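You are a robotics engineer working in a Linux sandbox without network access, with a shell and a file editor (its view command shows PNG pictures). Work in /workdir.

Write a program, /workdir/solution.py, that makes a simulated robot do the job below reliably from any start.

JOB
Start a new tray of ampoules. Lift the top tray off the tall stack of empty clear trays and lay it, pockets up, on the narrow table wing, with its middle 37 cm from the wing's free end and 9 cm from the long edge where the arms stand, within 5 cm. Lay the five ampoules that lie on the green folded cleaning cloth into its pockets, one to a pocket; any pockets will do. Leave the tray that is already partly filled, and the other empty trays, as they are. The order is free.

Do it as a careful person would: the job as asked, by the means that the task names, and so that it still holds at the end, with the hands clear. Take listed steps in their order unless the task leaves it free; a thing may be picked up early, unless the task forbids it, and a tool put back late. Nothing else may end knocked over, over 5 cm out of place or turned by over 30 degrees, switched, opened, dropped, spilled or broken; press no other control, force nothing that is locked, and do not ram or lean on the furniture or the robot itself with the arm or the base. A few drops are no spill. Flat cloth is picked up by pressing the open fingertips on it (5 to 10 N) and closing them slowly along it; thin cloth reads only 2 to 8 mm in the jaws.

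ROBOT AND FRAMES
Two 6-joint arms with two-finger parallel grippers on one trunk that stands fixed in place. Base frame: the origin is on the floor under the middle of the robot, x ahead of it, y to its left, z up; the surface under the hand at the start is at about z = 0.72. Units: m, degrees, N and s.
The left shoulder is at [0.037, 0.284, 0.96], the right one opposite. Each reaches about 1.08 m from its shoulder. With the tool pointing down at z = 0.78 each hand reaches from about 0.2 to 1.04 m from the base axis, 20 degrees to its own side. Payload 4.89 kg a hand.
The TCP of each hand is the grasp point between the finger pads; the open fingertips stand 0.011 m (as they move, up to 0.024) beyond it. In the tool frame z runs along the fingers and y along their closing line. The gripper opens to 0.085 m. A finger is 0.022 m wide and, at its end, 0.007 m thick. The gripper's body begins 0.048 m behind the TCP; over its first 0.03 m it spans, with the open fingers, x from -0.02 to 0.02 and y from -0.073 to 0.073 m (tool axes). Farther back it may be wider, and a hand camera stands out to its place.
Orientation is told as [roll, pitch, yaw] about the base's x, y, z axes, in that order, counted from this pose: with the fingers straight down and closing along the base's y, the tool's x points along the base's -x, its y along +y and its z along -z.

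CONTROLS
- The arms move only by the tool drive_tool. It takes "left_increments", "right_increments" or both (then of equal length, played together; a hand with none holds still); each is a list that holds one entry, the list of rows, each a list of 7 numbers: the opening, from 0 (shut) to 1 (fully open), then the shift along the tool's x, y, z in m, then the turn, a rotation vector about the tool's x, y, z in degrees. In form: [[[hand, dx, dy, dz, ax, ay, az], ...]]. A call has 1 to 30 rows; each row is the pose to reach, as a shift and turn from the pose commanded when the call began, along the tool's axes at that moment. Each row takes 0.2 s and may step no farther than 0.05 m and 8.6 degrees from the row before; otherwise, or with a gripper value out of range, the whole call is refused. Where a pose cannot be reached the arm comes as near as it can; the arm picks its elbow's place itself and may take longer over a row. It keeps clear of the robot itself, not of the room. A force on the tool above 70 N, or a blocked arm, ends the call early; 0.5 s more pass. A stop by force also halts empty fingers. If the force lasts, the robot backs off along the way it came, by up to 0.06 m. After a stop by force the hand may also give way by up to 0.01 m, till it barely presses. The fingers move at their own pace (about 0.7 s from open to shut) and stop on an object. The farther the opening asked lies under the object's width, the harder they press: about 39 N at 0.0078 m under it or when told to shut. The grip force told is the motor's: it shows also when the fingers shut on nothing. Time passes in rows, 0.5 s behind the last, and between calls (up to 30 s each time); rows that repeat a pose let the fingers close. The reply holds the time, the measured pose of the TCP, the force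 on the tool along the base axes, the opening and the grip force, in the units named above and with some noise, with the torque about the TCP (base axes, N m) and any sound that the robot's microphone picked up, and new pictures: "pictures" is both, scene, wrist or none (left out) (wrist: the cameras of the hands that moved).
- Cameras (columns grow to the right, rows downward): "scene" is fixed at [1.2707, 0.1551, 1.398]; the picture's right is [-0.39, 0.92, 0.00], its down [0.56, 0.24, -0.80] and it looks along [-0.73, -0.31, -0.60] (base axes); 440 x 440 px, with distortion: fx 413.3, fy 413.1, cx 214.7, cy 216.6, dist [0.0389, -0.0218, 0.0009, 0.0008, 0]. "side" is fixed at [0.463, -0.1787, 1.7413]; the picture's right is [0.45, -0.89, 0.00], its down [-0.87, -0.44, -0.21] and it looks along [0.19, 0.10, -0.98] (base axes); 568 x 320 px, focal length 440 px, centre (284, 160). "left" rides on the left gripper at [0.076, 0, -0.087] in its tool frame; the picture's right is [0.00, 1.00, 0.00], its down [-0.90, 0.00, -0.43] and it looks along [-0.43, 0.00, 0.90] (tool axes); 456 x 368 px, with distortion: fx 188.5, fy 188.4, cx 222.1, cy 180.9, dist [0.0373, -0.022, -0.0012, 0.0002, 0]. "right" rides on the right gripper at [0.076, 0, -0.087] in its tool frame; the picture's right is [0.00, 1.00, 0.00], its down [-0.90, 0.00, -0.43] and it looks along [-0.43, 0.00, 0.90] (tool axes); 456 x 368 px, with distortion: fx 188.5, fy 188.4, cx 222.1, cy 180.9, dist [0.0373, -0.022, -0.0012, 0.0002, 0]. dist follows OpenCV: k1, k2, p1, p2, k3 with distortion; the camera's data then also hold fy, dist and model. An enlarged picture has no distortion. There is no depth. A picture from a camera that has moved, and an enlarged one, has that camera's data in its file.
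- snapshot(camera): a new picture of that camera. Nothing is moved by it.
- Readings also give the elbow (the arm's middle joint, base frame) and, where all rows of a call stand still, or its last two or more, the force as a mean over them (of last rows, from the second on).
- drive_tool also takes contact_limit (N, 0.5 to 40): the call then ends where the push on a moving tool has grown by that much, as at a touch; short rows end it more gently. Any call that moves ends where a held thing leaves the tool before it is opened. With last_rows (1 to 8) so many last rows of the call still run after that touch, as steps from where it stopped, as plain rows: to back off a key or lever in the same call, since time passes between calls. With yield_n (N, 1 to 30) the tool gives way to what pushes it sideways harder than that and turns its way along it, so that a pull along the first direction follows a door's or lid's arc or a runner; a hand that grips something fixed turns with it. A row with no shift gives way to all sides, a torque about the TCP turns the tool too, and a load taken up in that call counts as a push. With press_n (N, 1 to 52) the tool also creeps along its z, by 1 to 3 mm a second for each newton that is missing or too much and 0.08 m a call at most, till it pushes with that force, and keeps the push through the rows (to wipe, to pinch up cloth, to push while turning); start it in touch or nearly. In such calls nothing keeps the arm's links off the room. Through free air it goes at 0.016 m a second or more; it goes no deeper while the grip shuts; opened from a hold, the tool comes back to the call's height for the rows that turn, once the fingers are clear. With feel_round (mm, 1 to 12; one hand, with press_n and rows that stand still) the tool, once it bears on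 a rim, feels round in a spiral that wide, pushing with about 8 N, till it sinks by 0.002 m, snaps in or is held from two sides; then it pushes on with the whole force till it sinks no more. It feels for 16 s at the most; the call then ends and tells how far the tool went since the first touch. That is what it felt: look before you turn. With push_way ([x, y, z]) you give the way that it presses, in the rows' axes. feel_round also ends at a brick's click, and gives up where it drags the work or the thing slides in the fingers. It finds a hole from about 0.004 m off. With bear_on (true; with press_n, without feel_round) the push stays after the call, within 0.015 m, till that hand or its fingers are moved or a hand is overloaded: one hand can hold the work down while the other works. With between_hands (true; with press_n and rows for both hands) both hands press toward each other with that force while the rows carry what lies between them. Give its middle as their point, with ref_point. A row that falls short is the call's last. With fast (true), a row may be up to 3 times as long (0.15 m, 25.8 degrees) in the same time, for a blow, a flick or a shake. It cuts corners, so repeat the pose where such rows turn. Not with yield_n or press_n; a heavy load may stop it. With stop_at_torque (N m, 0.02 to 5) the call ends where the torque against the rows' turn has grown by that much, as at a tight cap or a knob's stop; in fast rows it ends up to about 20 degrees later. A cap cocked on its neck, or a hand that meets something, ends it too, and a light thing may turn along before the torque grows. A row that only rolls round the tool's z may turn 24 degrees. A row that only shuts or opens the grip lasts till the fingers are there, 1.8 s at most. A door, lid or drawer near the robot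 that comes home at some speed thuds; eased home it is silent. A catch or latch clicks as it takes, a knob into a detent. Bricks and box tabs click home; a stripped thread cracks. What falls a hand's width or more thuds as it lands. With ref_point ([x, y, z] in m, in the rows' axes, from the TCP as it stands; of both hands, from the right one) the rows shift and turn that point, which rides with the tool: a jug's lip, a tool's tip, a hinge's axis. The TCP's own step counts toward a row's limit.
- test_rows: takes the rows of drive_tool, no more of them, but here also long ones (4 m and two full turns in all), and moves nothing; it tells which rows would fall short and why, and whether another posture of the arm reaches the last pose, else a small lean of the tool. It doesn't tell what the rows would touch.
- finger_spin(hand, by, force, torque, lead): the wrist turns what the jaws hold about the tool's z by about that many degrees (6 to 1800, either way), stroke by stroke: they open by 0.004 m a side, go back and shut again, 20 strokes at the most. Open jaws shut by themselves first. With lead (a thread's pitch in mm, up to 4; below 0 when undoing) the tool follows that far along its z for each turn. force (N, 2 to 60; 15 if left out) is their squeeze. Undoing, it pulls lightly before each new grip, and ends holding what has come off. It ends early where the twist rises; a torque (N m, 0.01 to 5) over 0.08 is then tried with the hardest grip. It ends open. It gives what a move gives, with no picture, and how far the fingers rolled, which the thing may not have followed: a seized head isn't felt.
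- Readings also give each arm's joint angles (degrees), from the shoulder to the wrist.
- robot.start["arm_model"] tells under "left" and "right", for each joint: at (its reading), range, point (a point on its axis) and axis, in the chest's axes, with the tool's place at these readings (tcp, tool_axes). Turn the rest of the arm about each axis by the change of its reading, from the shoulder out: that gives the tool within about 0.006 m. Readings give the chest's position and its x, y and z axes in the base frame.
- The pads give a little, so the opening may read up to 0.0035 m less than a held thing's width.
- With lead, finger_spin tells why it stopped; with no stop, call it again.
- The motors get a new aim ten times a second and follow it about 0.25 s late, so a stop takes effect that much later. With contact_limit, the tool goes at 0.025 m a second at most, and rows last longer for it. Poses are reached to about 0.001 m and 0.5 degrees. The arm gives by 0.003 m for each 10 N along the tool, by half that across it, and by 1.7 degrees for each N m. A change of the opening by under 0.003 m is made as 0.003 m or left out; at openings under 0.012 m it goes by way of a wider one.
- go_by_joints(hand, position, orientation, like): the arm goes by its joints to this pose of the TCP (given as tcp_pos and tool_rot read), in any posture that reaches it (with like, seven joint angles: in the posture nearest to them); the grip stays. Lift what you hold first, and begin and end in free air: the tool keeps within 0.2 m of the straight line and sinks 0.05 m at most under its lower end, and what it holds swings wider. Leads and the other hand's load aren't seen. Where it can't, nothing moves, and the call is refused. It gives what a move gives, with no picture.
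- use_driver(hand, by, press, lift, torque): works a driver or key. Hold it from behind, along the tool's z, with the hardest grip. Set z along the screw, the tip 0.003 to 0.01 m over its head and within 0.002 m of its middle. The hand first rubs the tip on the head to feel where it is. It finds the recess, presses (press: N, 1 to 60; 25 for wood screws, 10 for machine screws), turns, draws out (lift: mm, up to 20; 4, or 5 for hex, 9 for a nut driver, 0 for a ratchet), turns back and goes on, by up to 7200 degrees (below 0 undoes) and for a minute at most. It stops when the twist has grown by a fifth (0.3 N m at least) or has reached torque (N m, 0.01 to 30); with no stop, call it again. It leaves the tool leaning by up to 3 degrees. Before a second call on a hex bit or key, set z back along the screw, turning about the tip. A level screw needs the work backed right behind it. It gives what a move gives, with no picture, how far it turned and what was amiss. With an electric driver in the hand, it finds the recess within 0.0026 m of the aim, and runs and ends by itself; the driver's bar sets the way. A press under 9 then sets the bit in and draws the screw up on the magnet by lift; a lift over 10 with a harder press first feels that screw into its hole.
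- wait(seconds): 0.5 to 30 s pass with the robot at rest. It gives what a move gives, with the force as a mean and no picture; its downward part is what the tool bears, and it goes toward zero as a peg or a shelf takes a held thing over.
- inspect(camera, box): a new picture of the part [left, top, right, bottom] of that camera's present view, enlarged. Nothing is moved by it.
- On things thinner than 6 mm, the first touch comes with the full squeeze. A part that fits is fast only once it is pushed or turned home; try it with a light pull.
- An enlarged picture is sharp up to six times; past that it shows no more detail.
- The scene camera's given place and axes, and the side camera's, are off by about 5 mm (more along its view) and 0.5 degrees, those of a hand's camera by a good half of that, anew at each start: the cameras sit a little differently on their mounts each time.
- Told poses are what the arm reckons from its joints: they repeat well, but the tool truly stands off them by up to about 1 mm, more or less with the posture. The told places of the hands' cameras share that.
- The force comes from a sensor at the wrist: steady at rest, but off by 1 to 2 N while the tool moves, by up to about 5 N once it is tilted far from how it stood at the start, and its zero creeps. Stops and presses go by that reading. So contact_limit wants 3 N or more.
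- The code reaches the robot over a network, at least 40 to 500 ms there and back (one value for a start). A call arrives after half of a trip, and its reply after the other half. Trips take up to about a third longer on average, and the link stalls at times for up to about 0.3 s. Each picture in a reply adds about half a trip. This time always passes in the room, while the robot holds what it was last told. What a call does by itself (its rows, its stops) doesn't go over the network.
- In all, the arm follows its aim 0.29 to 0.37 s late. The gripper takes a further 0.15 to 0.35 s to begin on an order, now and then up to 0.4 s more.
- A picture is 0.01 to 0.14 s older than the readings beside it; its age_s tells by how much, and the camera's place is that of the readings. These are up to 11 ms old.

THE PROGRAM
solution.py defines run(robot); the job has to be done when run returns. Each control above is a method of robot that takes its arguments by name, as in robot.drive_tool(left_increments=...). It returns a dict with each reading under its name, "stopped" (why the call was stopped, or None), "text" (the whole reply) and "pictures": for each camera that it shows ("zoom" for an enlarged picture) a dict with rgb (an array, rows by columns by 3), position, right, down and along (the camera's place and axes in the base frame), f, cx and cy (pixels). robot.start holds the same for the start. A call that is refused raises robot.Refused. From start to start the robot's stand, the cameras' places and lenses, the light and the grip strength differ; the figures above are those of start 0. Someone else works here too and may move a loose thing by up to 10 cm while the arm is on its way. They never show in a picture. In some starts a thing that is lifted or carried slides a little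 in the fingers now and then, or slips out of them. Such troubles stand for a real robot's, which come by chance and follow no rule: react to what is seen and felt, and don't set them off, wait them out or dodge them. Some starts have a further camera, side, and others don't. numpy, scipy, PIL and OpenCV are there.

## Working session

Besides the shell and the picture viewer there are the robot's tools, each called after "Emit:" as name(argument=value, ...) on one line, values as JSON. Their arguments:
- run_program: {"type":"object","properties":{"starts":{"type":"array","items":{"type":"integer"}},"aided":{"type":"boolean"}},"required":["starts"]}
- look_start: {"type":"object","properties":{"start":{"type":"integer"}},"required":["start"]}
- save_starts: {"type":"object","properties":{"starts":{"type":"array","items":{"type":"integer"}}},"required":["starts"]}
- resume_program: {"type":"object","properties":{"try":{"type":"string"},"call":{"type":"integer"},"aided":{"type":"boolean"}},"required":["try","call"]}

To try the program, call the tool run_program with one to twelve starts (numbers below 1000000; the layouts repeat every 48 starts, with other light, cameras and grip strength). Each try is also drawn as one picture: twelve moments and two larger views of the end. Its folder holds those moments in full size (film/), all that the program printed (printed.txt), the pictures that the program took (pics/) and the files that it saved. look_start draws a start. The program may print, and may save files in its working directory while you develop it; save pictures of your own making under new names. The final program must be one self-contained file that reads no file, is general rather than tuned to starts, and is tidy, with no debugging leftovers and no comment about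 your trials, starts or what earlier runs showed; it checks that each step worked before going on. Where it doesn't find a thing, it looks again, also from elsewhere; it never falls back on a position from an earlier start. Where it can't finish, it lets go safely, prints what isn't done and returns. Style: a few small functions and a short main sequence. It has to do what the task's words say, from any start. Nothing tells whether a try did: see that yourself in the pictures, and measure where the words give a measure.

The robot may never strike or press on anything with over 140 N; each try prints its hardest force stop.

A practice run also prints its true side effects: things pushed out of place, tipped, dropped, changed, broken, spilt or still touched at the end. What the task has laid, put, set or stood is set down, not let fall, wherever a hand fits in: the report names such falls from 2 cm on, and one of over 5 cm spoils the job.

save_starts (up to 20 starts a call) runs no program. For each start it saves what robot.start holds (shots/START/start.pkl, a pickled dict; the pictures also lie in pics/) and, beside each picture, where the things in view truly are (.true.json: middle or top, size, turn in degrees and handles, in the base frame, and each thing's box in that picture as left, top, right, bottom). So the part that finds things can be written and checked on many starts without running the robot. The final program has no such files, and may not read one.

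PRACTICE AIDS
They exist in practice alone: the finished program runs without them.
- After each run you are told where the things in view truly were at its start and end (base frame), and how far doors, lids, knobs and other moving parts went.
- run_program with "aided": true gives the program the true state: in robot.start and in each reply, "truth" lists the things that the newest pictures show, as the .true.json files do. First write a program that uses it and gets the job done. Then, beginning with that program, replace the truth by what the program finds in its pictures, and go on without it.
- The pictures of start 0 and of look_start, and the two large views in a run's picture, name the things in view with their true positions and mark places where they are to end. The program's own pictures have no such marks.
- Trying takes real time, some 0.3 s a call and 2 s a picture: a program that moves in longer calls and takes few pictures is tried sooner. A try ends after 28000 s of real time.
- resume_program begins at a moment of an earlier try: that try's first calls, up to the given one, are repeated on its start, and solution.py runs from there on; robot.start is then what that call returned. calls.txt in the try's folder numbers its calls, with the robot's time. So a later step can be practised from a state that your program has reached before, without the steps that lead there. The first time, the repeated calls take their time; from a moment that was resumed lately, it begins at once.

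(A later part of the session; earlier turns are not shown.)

```bash
cd /workdir && ls runs/033_start821585/pics/*zoom.png | tail -16; python3 -c "
from PIL import Image
import glob
fs=sorted(glob.glob('runs/033_start821585/pics/*zoom.png'))[-2:]
ims=[Image.open(f) for f in fs]
W=sum(i.width for i in ims);H=max(i.height for i in ims)
o=Image.new('RGB',(W,H));x=0
for i in ims:o.paste(i,(x,0));x+=i.width
o.save('/tmp/end821585.png');print(o.size)
"
```

```text
runs/033_start821585/pics/134_zoom.png
runs/033_start821585/pics/142_zoom.png
runs/033_start821585/pics/150_zoom.png
runs/033_start821585/pics/152_zoom.png
runs/033_start821585/pics/154_zoom.png
runs/033_start821585/pics/157_zoom.png
runs/033_start821585/pics/159_zoom.png
runs/033_start821585/pics/167_zoom.png
runs/033_start821585/pics/175_zoom.png
runs/033_start821585/pics/177_zoom.png
runs/033_start821585/pics/179_zoom.png
runs/033_start821585/pics/181_zoom.png
runs/033_start821585/pics/183_zoom.png
runs/033_start821585/pics/191_zoom.png
runs/033_start821585/pics/199_zoom.png
runs/033_start821585/pics/201_zoom.png
(912, 373)
```

View /tmp/end821585.png

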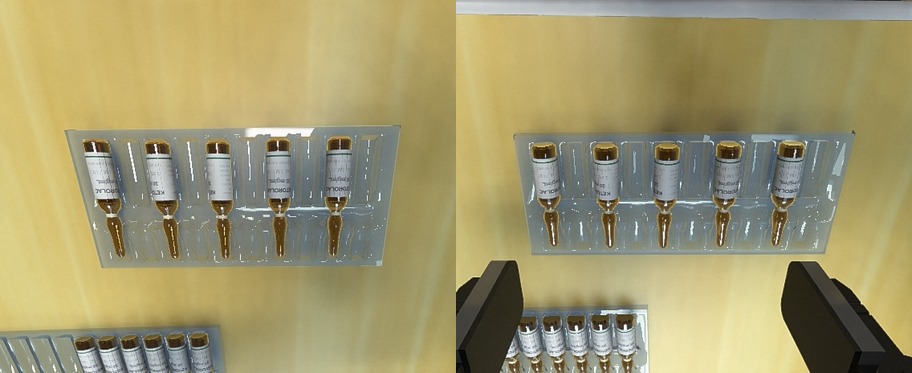

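View /workdir/runs/033_start7254/film.png

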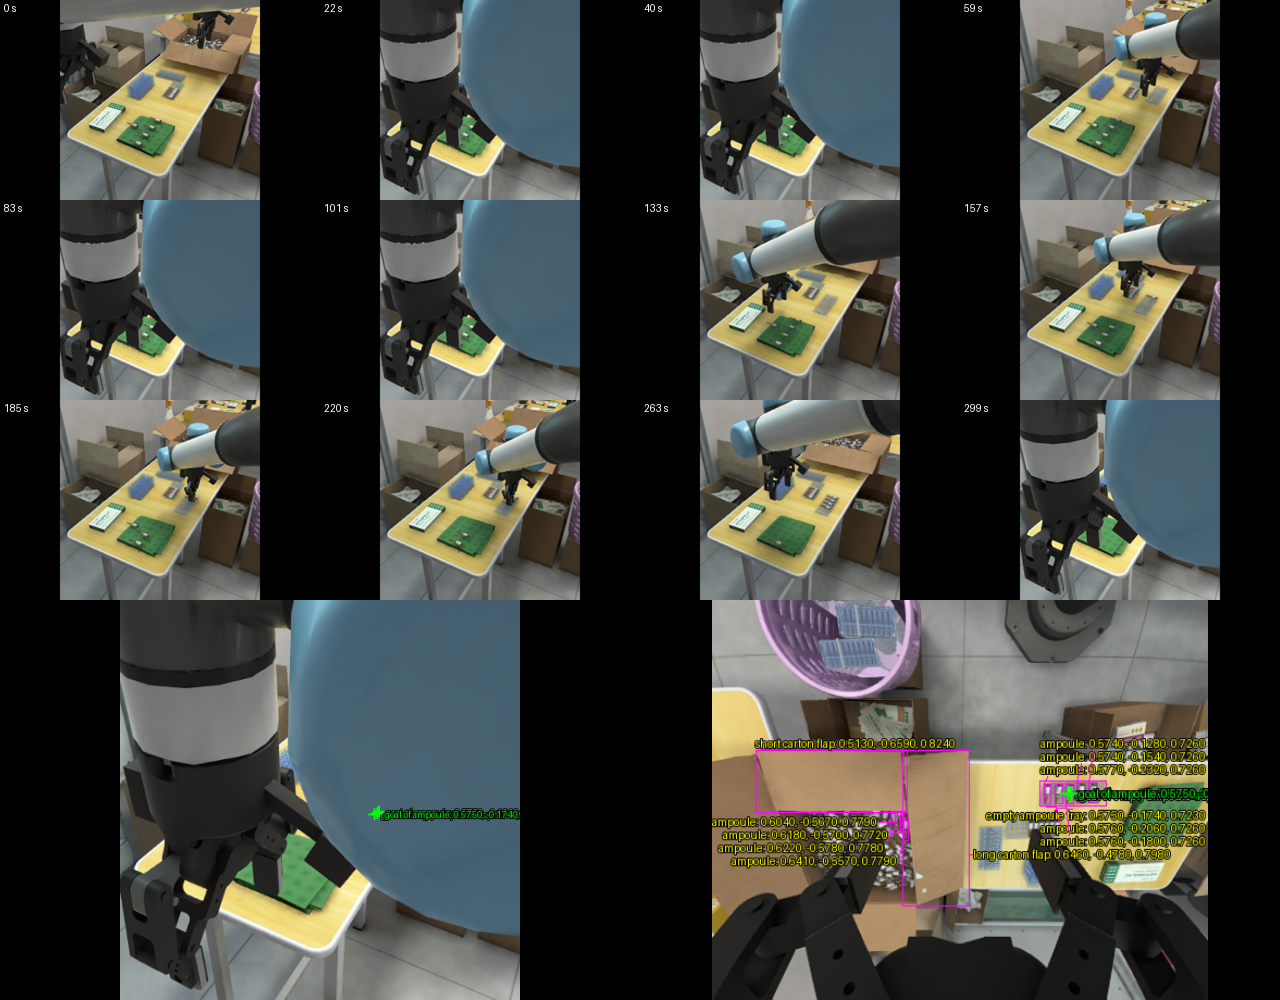

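```bash
cd /workdir && for s in 912797 7254 133177 821585; do echo $s; awk '{printf "%s", ($4=="drive_tool"?"d":($4=="inspect"?"I":"W"))}' runs/033_start$s/calls.txt; echo; done; grep -n wait runs/033_*/calls.txt
python3 - <<'E'
from PIL import Image, ImageDraw
import glob
def sheet(s, lo, hi, out):
    fs=sorted(glob.glob(f'runs/033_start{s}/pics/*zoom.png'))[lo:hi]
    o=Image.new('RGB',(4*380,((len(fs)+3)//4)*310))
    for k,f in enumerate(fs):
        i=Image.open(f).convert('RGB'); i.thumbnail((376,306)); ImageDraw.Draw(i).text((4,4),f[-12:-9],fill='red')
        o.paste(i,((k%4)*380,(k//4)*310))
    o.save(out)
sheet(7254,5,17,'/tmp/s7254.png'); sheet(821585,5,17,'/tmp/s821585.png')
E
```

```text
912797
ddIdIddIdIdIdIdddddddddddIdIddIdIdIdIdIddddddIddddddIdIdIdIdIddddddIddddddIdIdIdIdIddddddIddddddIdIdIdIdIddddddIddddddIdIdIdIdIddddddIddddddIdId
7254
ddIdIddIdIdIdIdddddddddddIdIddIdIddIdIdIdIdIdddddddddddIdIddIdIdIdIdIddddddIddddddIdIdIdIdIddddddIddddddIdIdIdIdIddddddIddddddIdIdIdIdIddddddIddddddIdIdIdIdIddddddIddddddIdId
133177
ddIdIdIddIdIdIdIdddddddddddIdIddIdIdIdIdIddddddIddddddIdIdIdIdIddddddIddddddIdIdIdIdIddddddIddddddIdIdIdIdIddddddIddddddIdIdIdIdIddddddIddddddIdId
821585
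ddIdIdIddIdIdIdIdddddddddddIdIddIdIddIdIdddddddddddIdIddIdIdIdIdIddddddIddddddIdIdIdIdIddddddIddddddIdIdIdIdIddddddIddddddIdIdIdIdIddddddIddddddIdIdIdIdIddddddIddddddIdId
```

View /tmp/s7254.png

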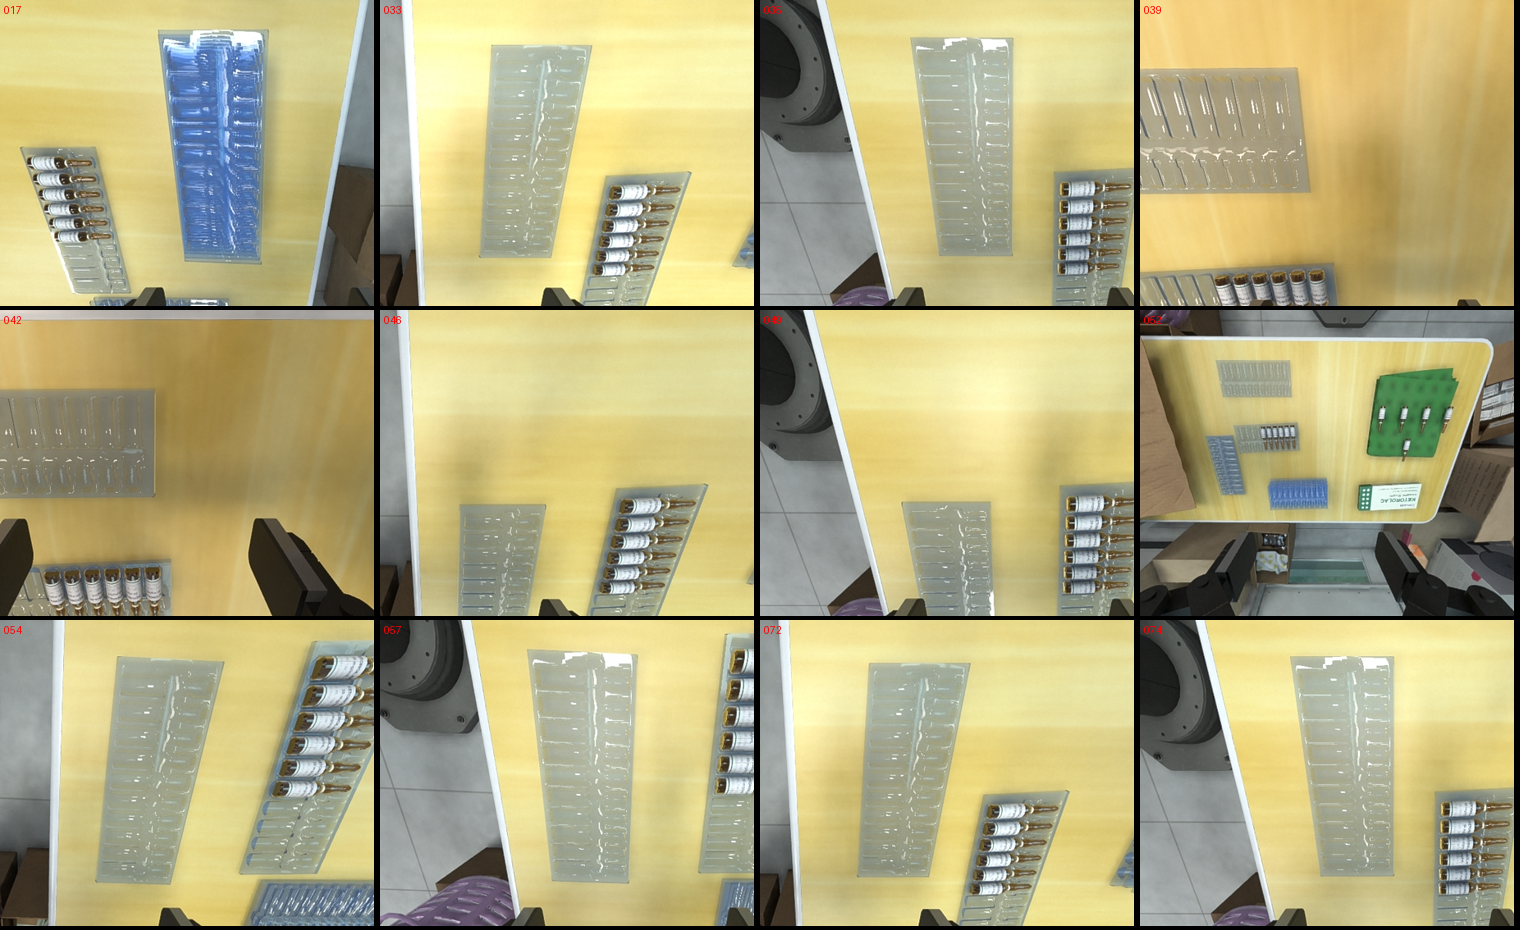

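View /tmp/s821585.png

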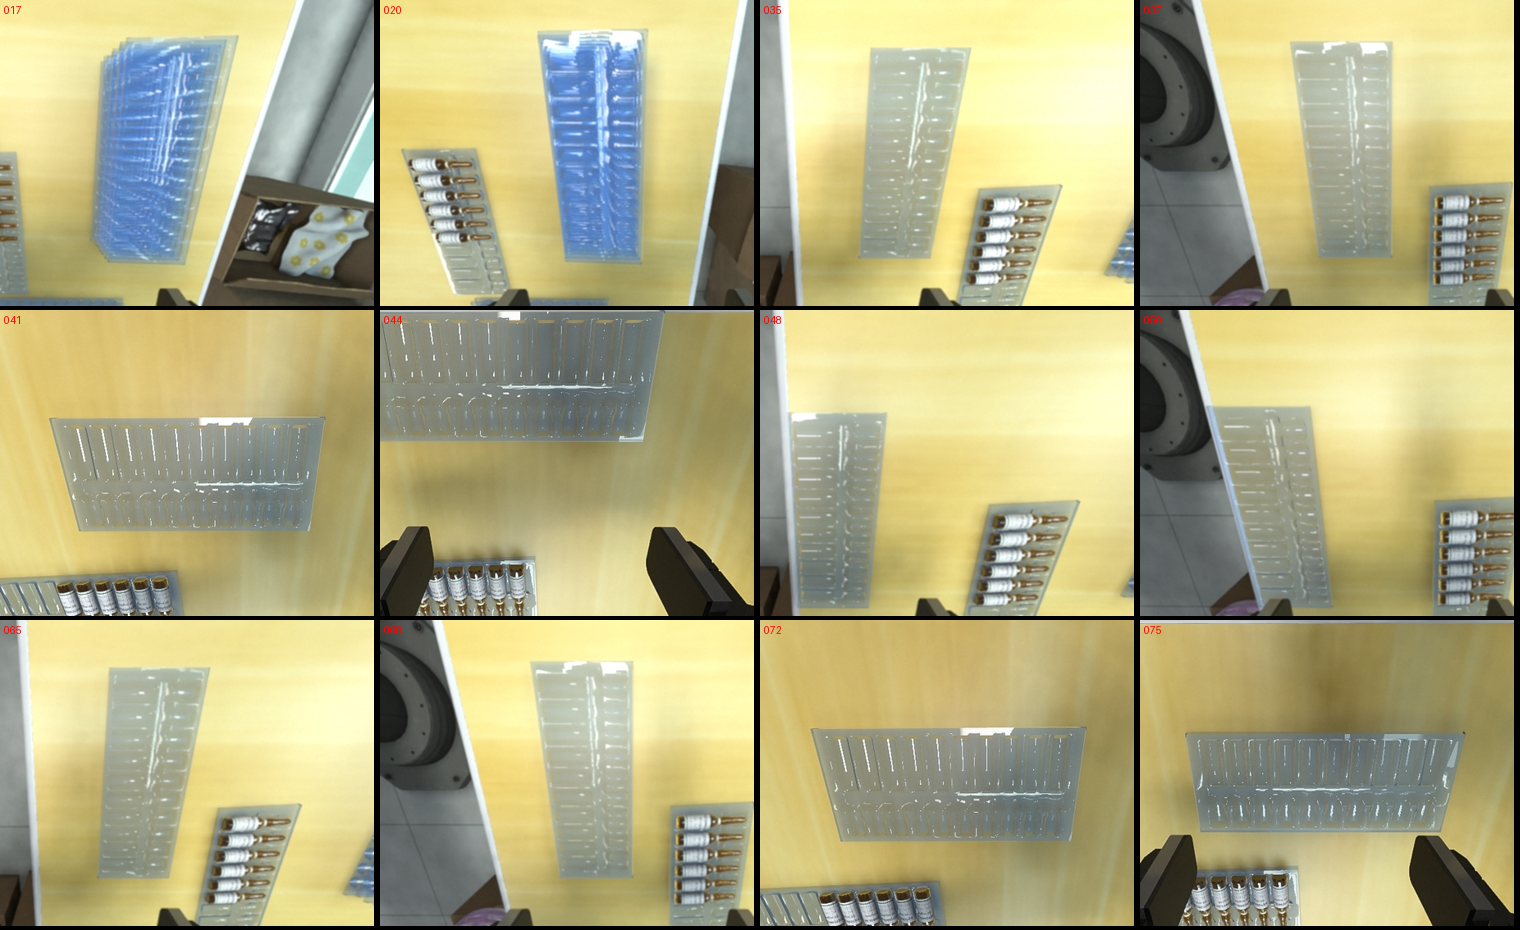

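```bash
cd /workdir && cmp solution.py runs/033_start279868/solution.py && echo same && grep -nE "open\(|pickle|truth|imwrite|\.save|import os" solution.py; python3 -m py_compile solution.py && echo compiles
```

```text
same
compiles
```

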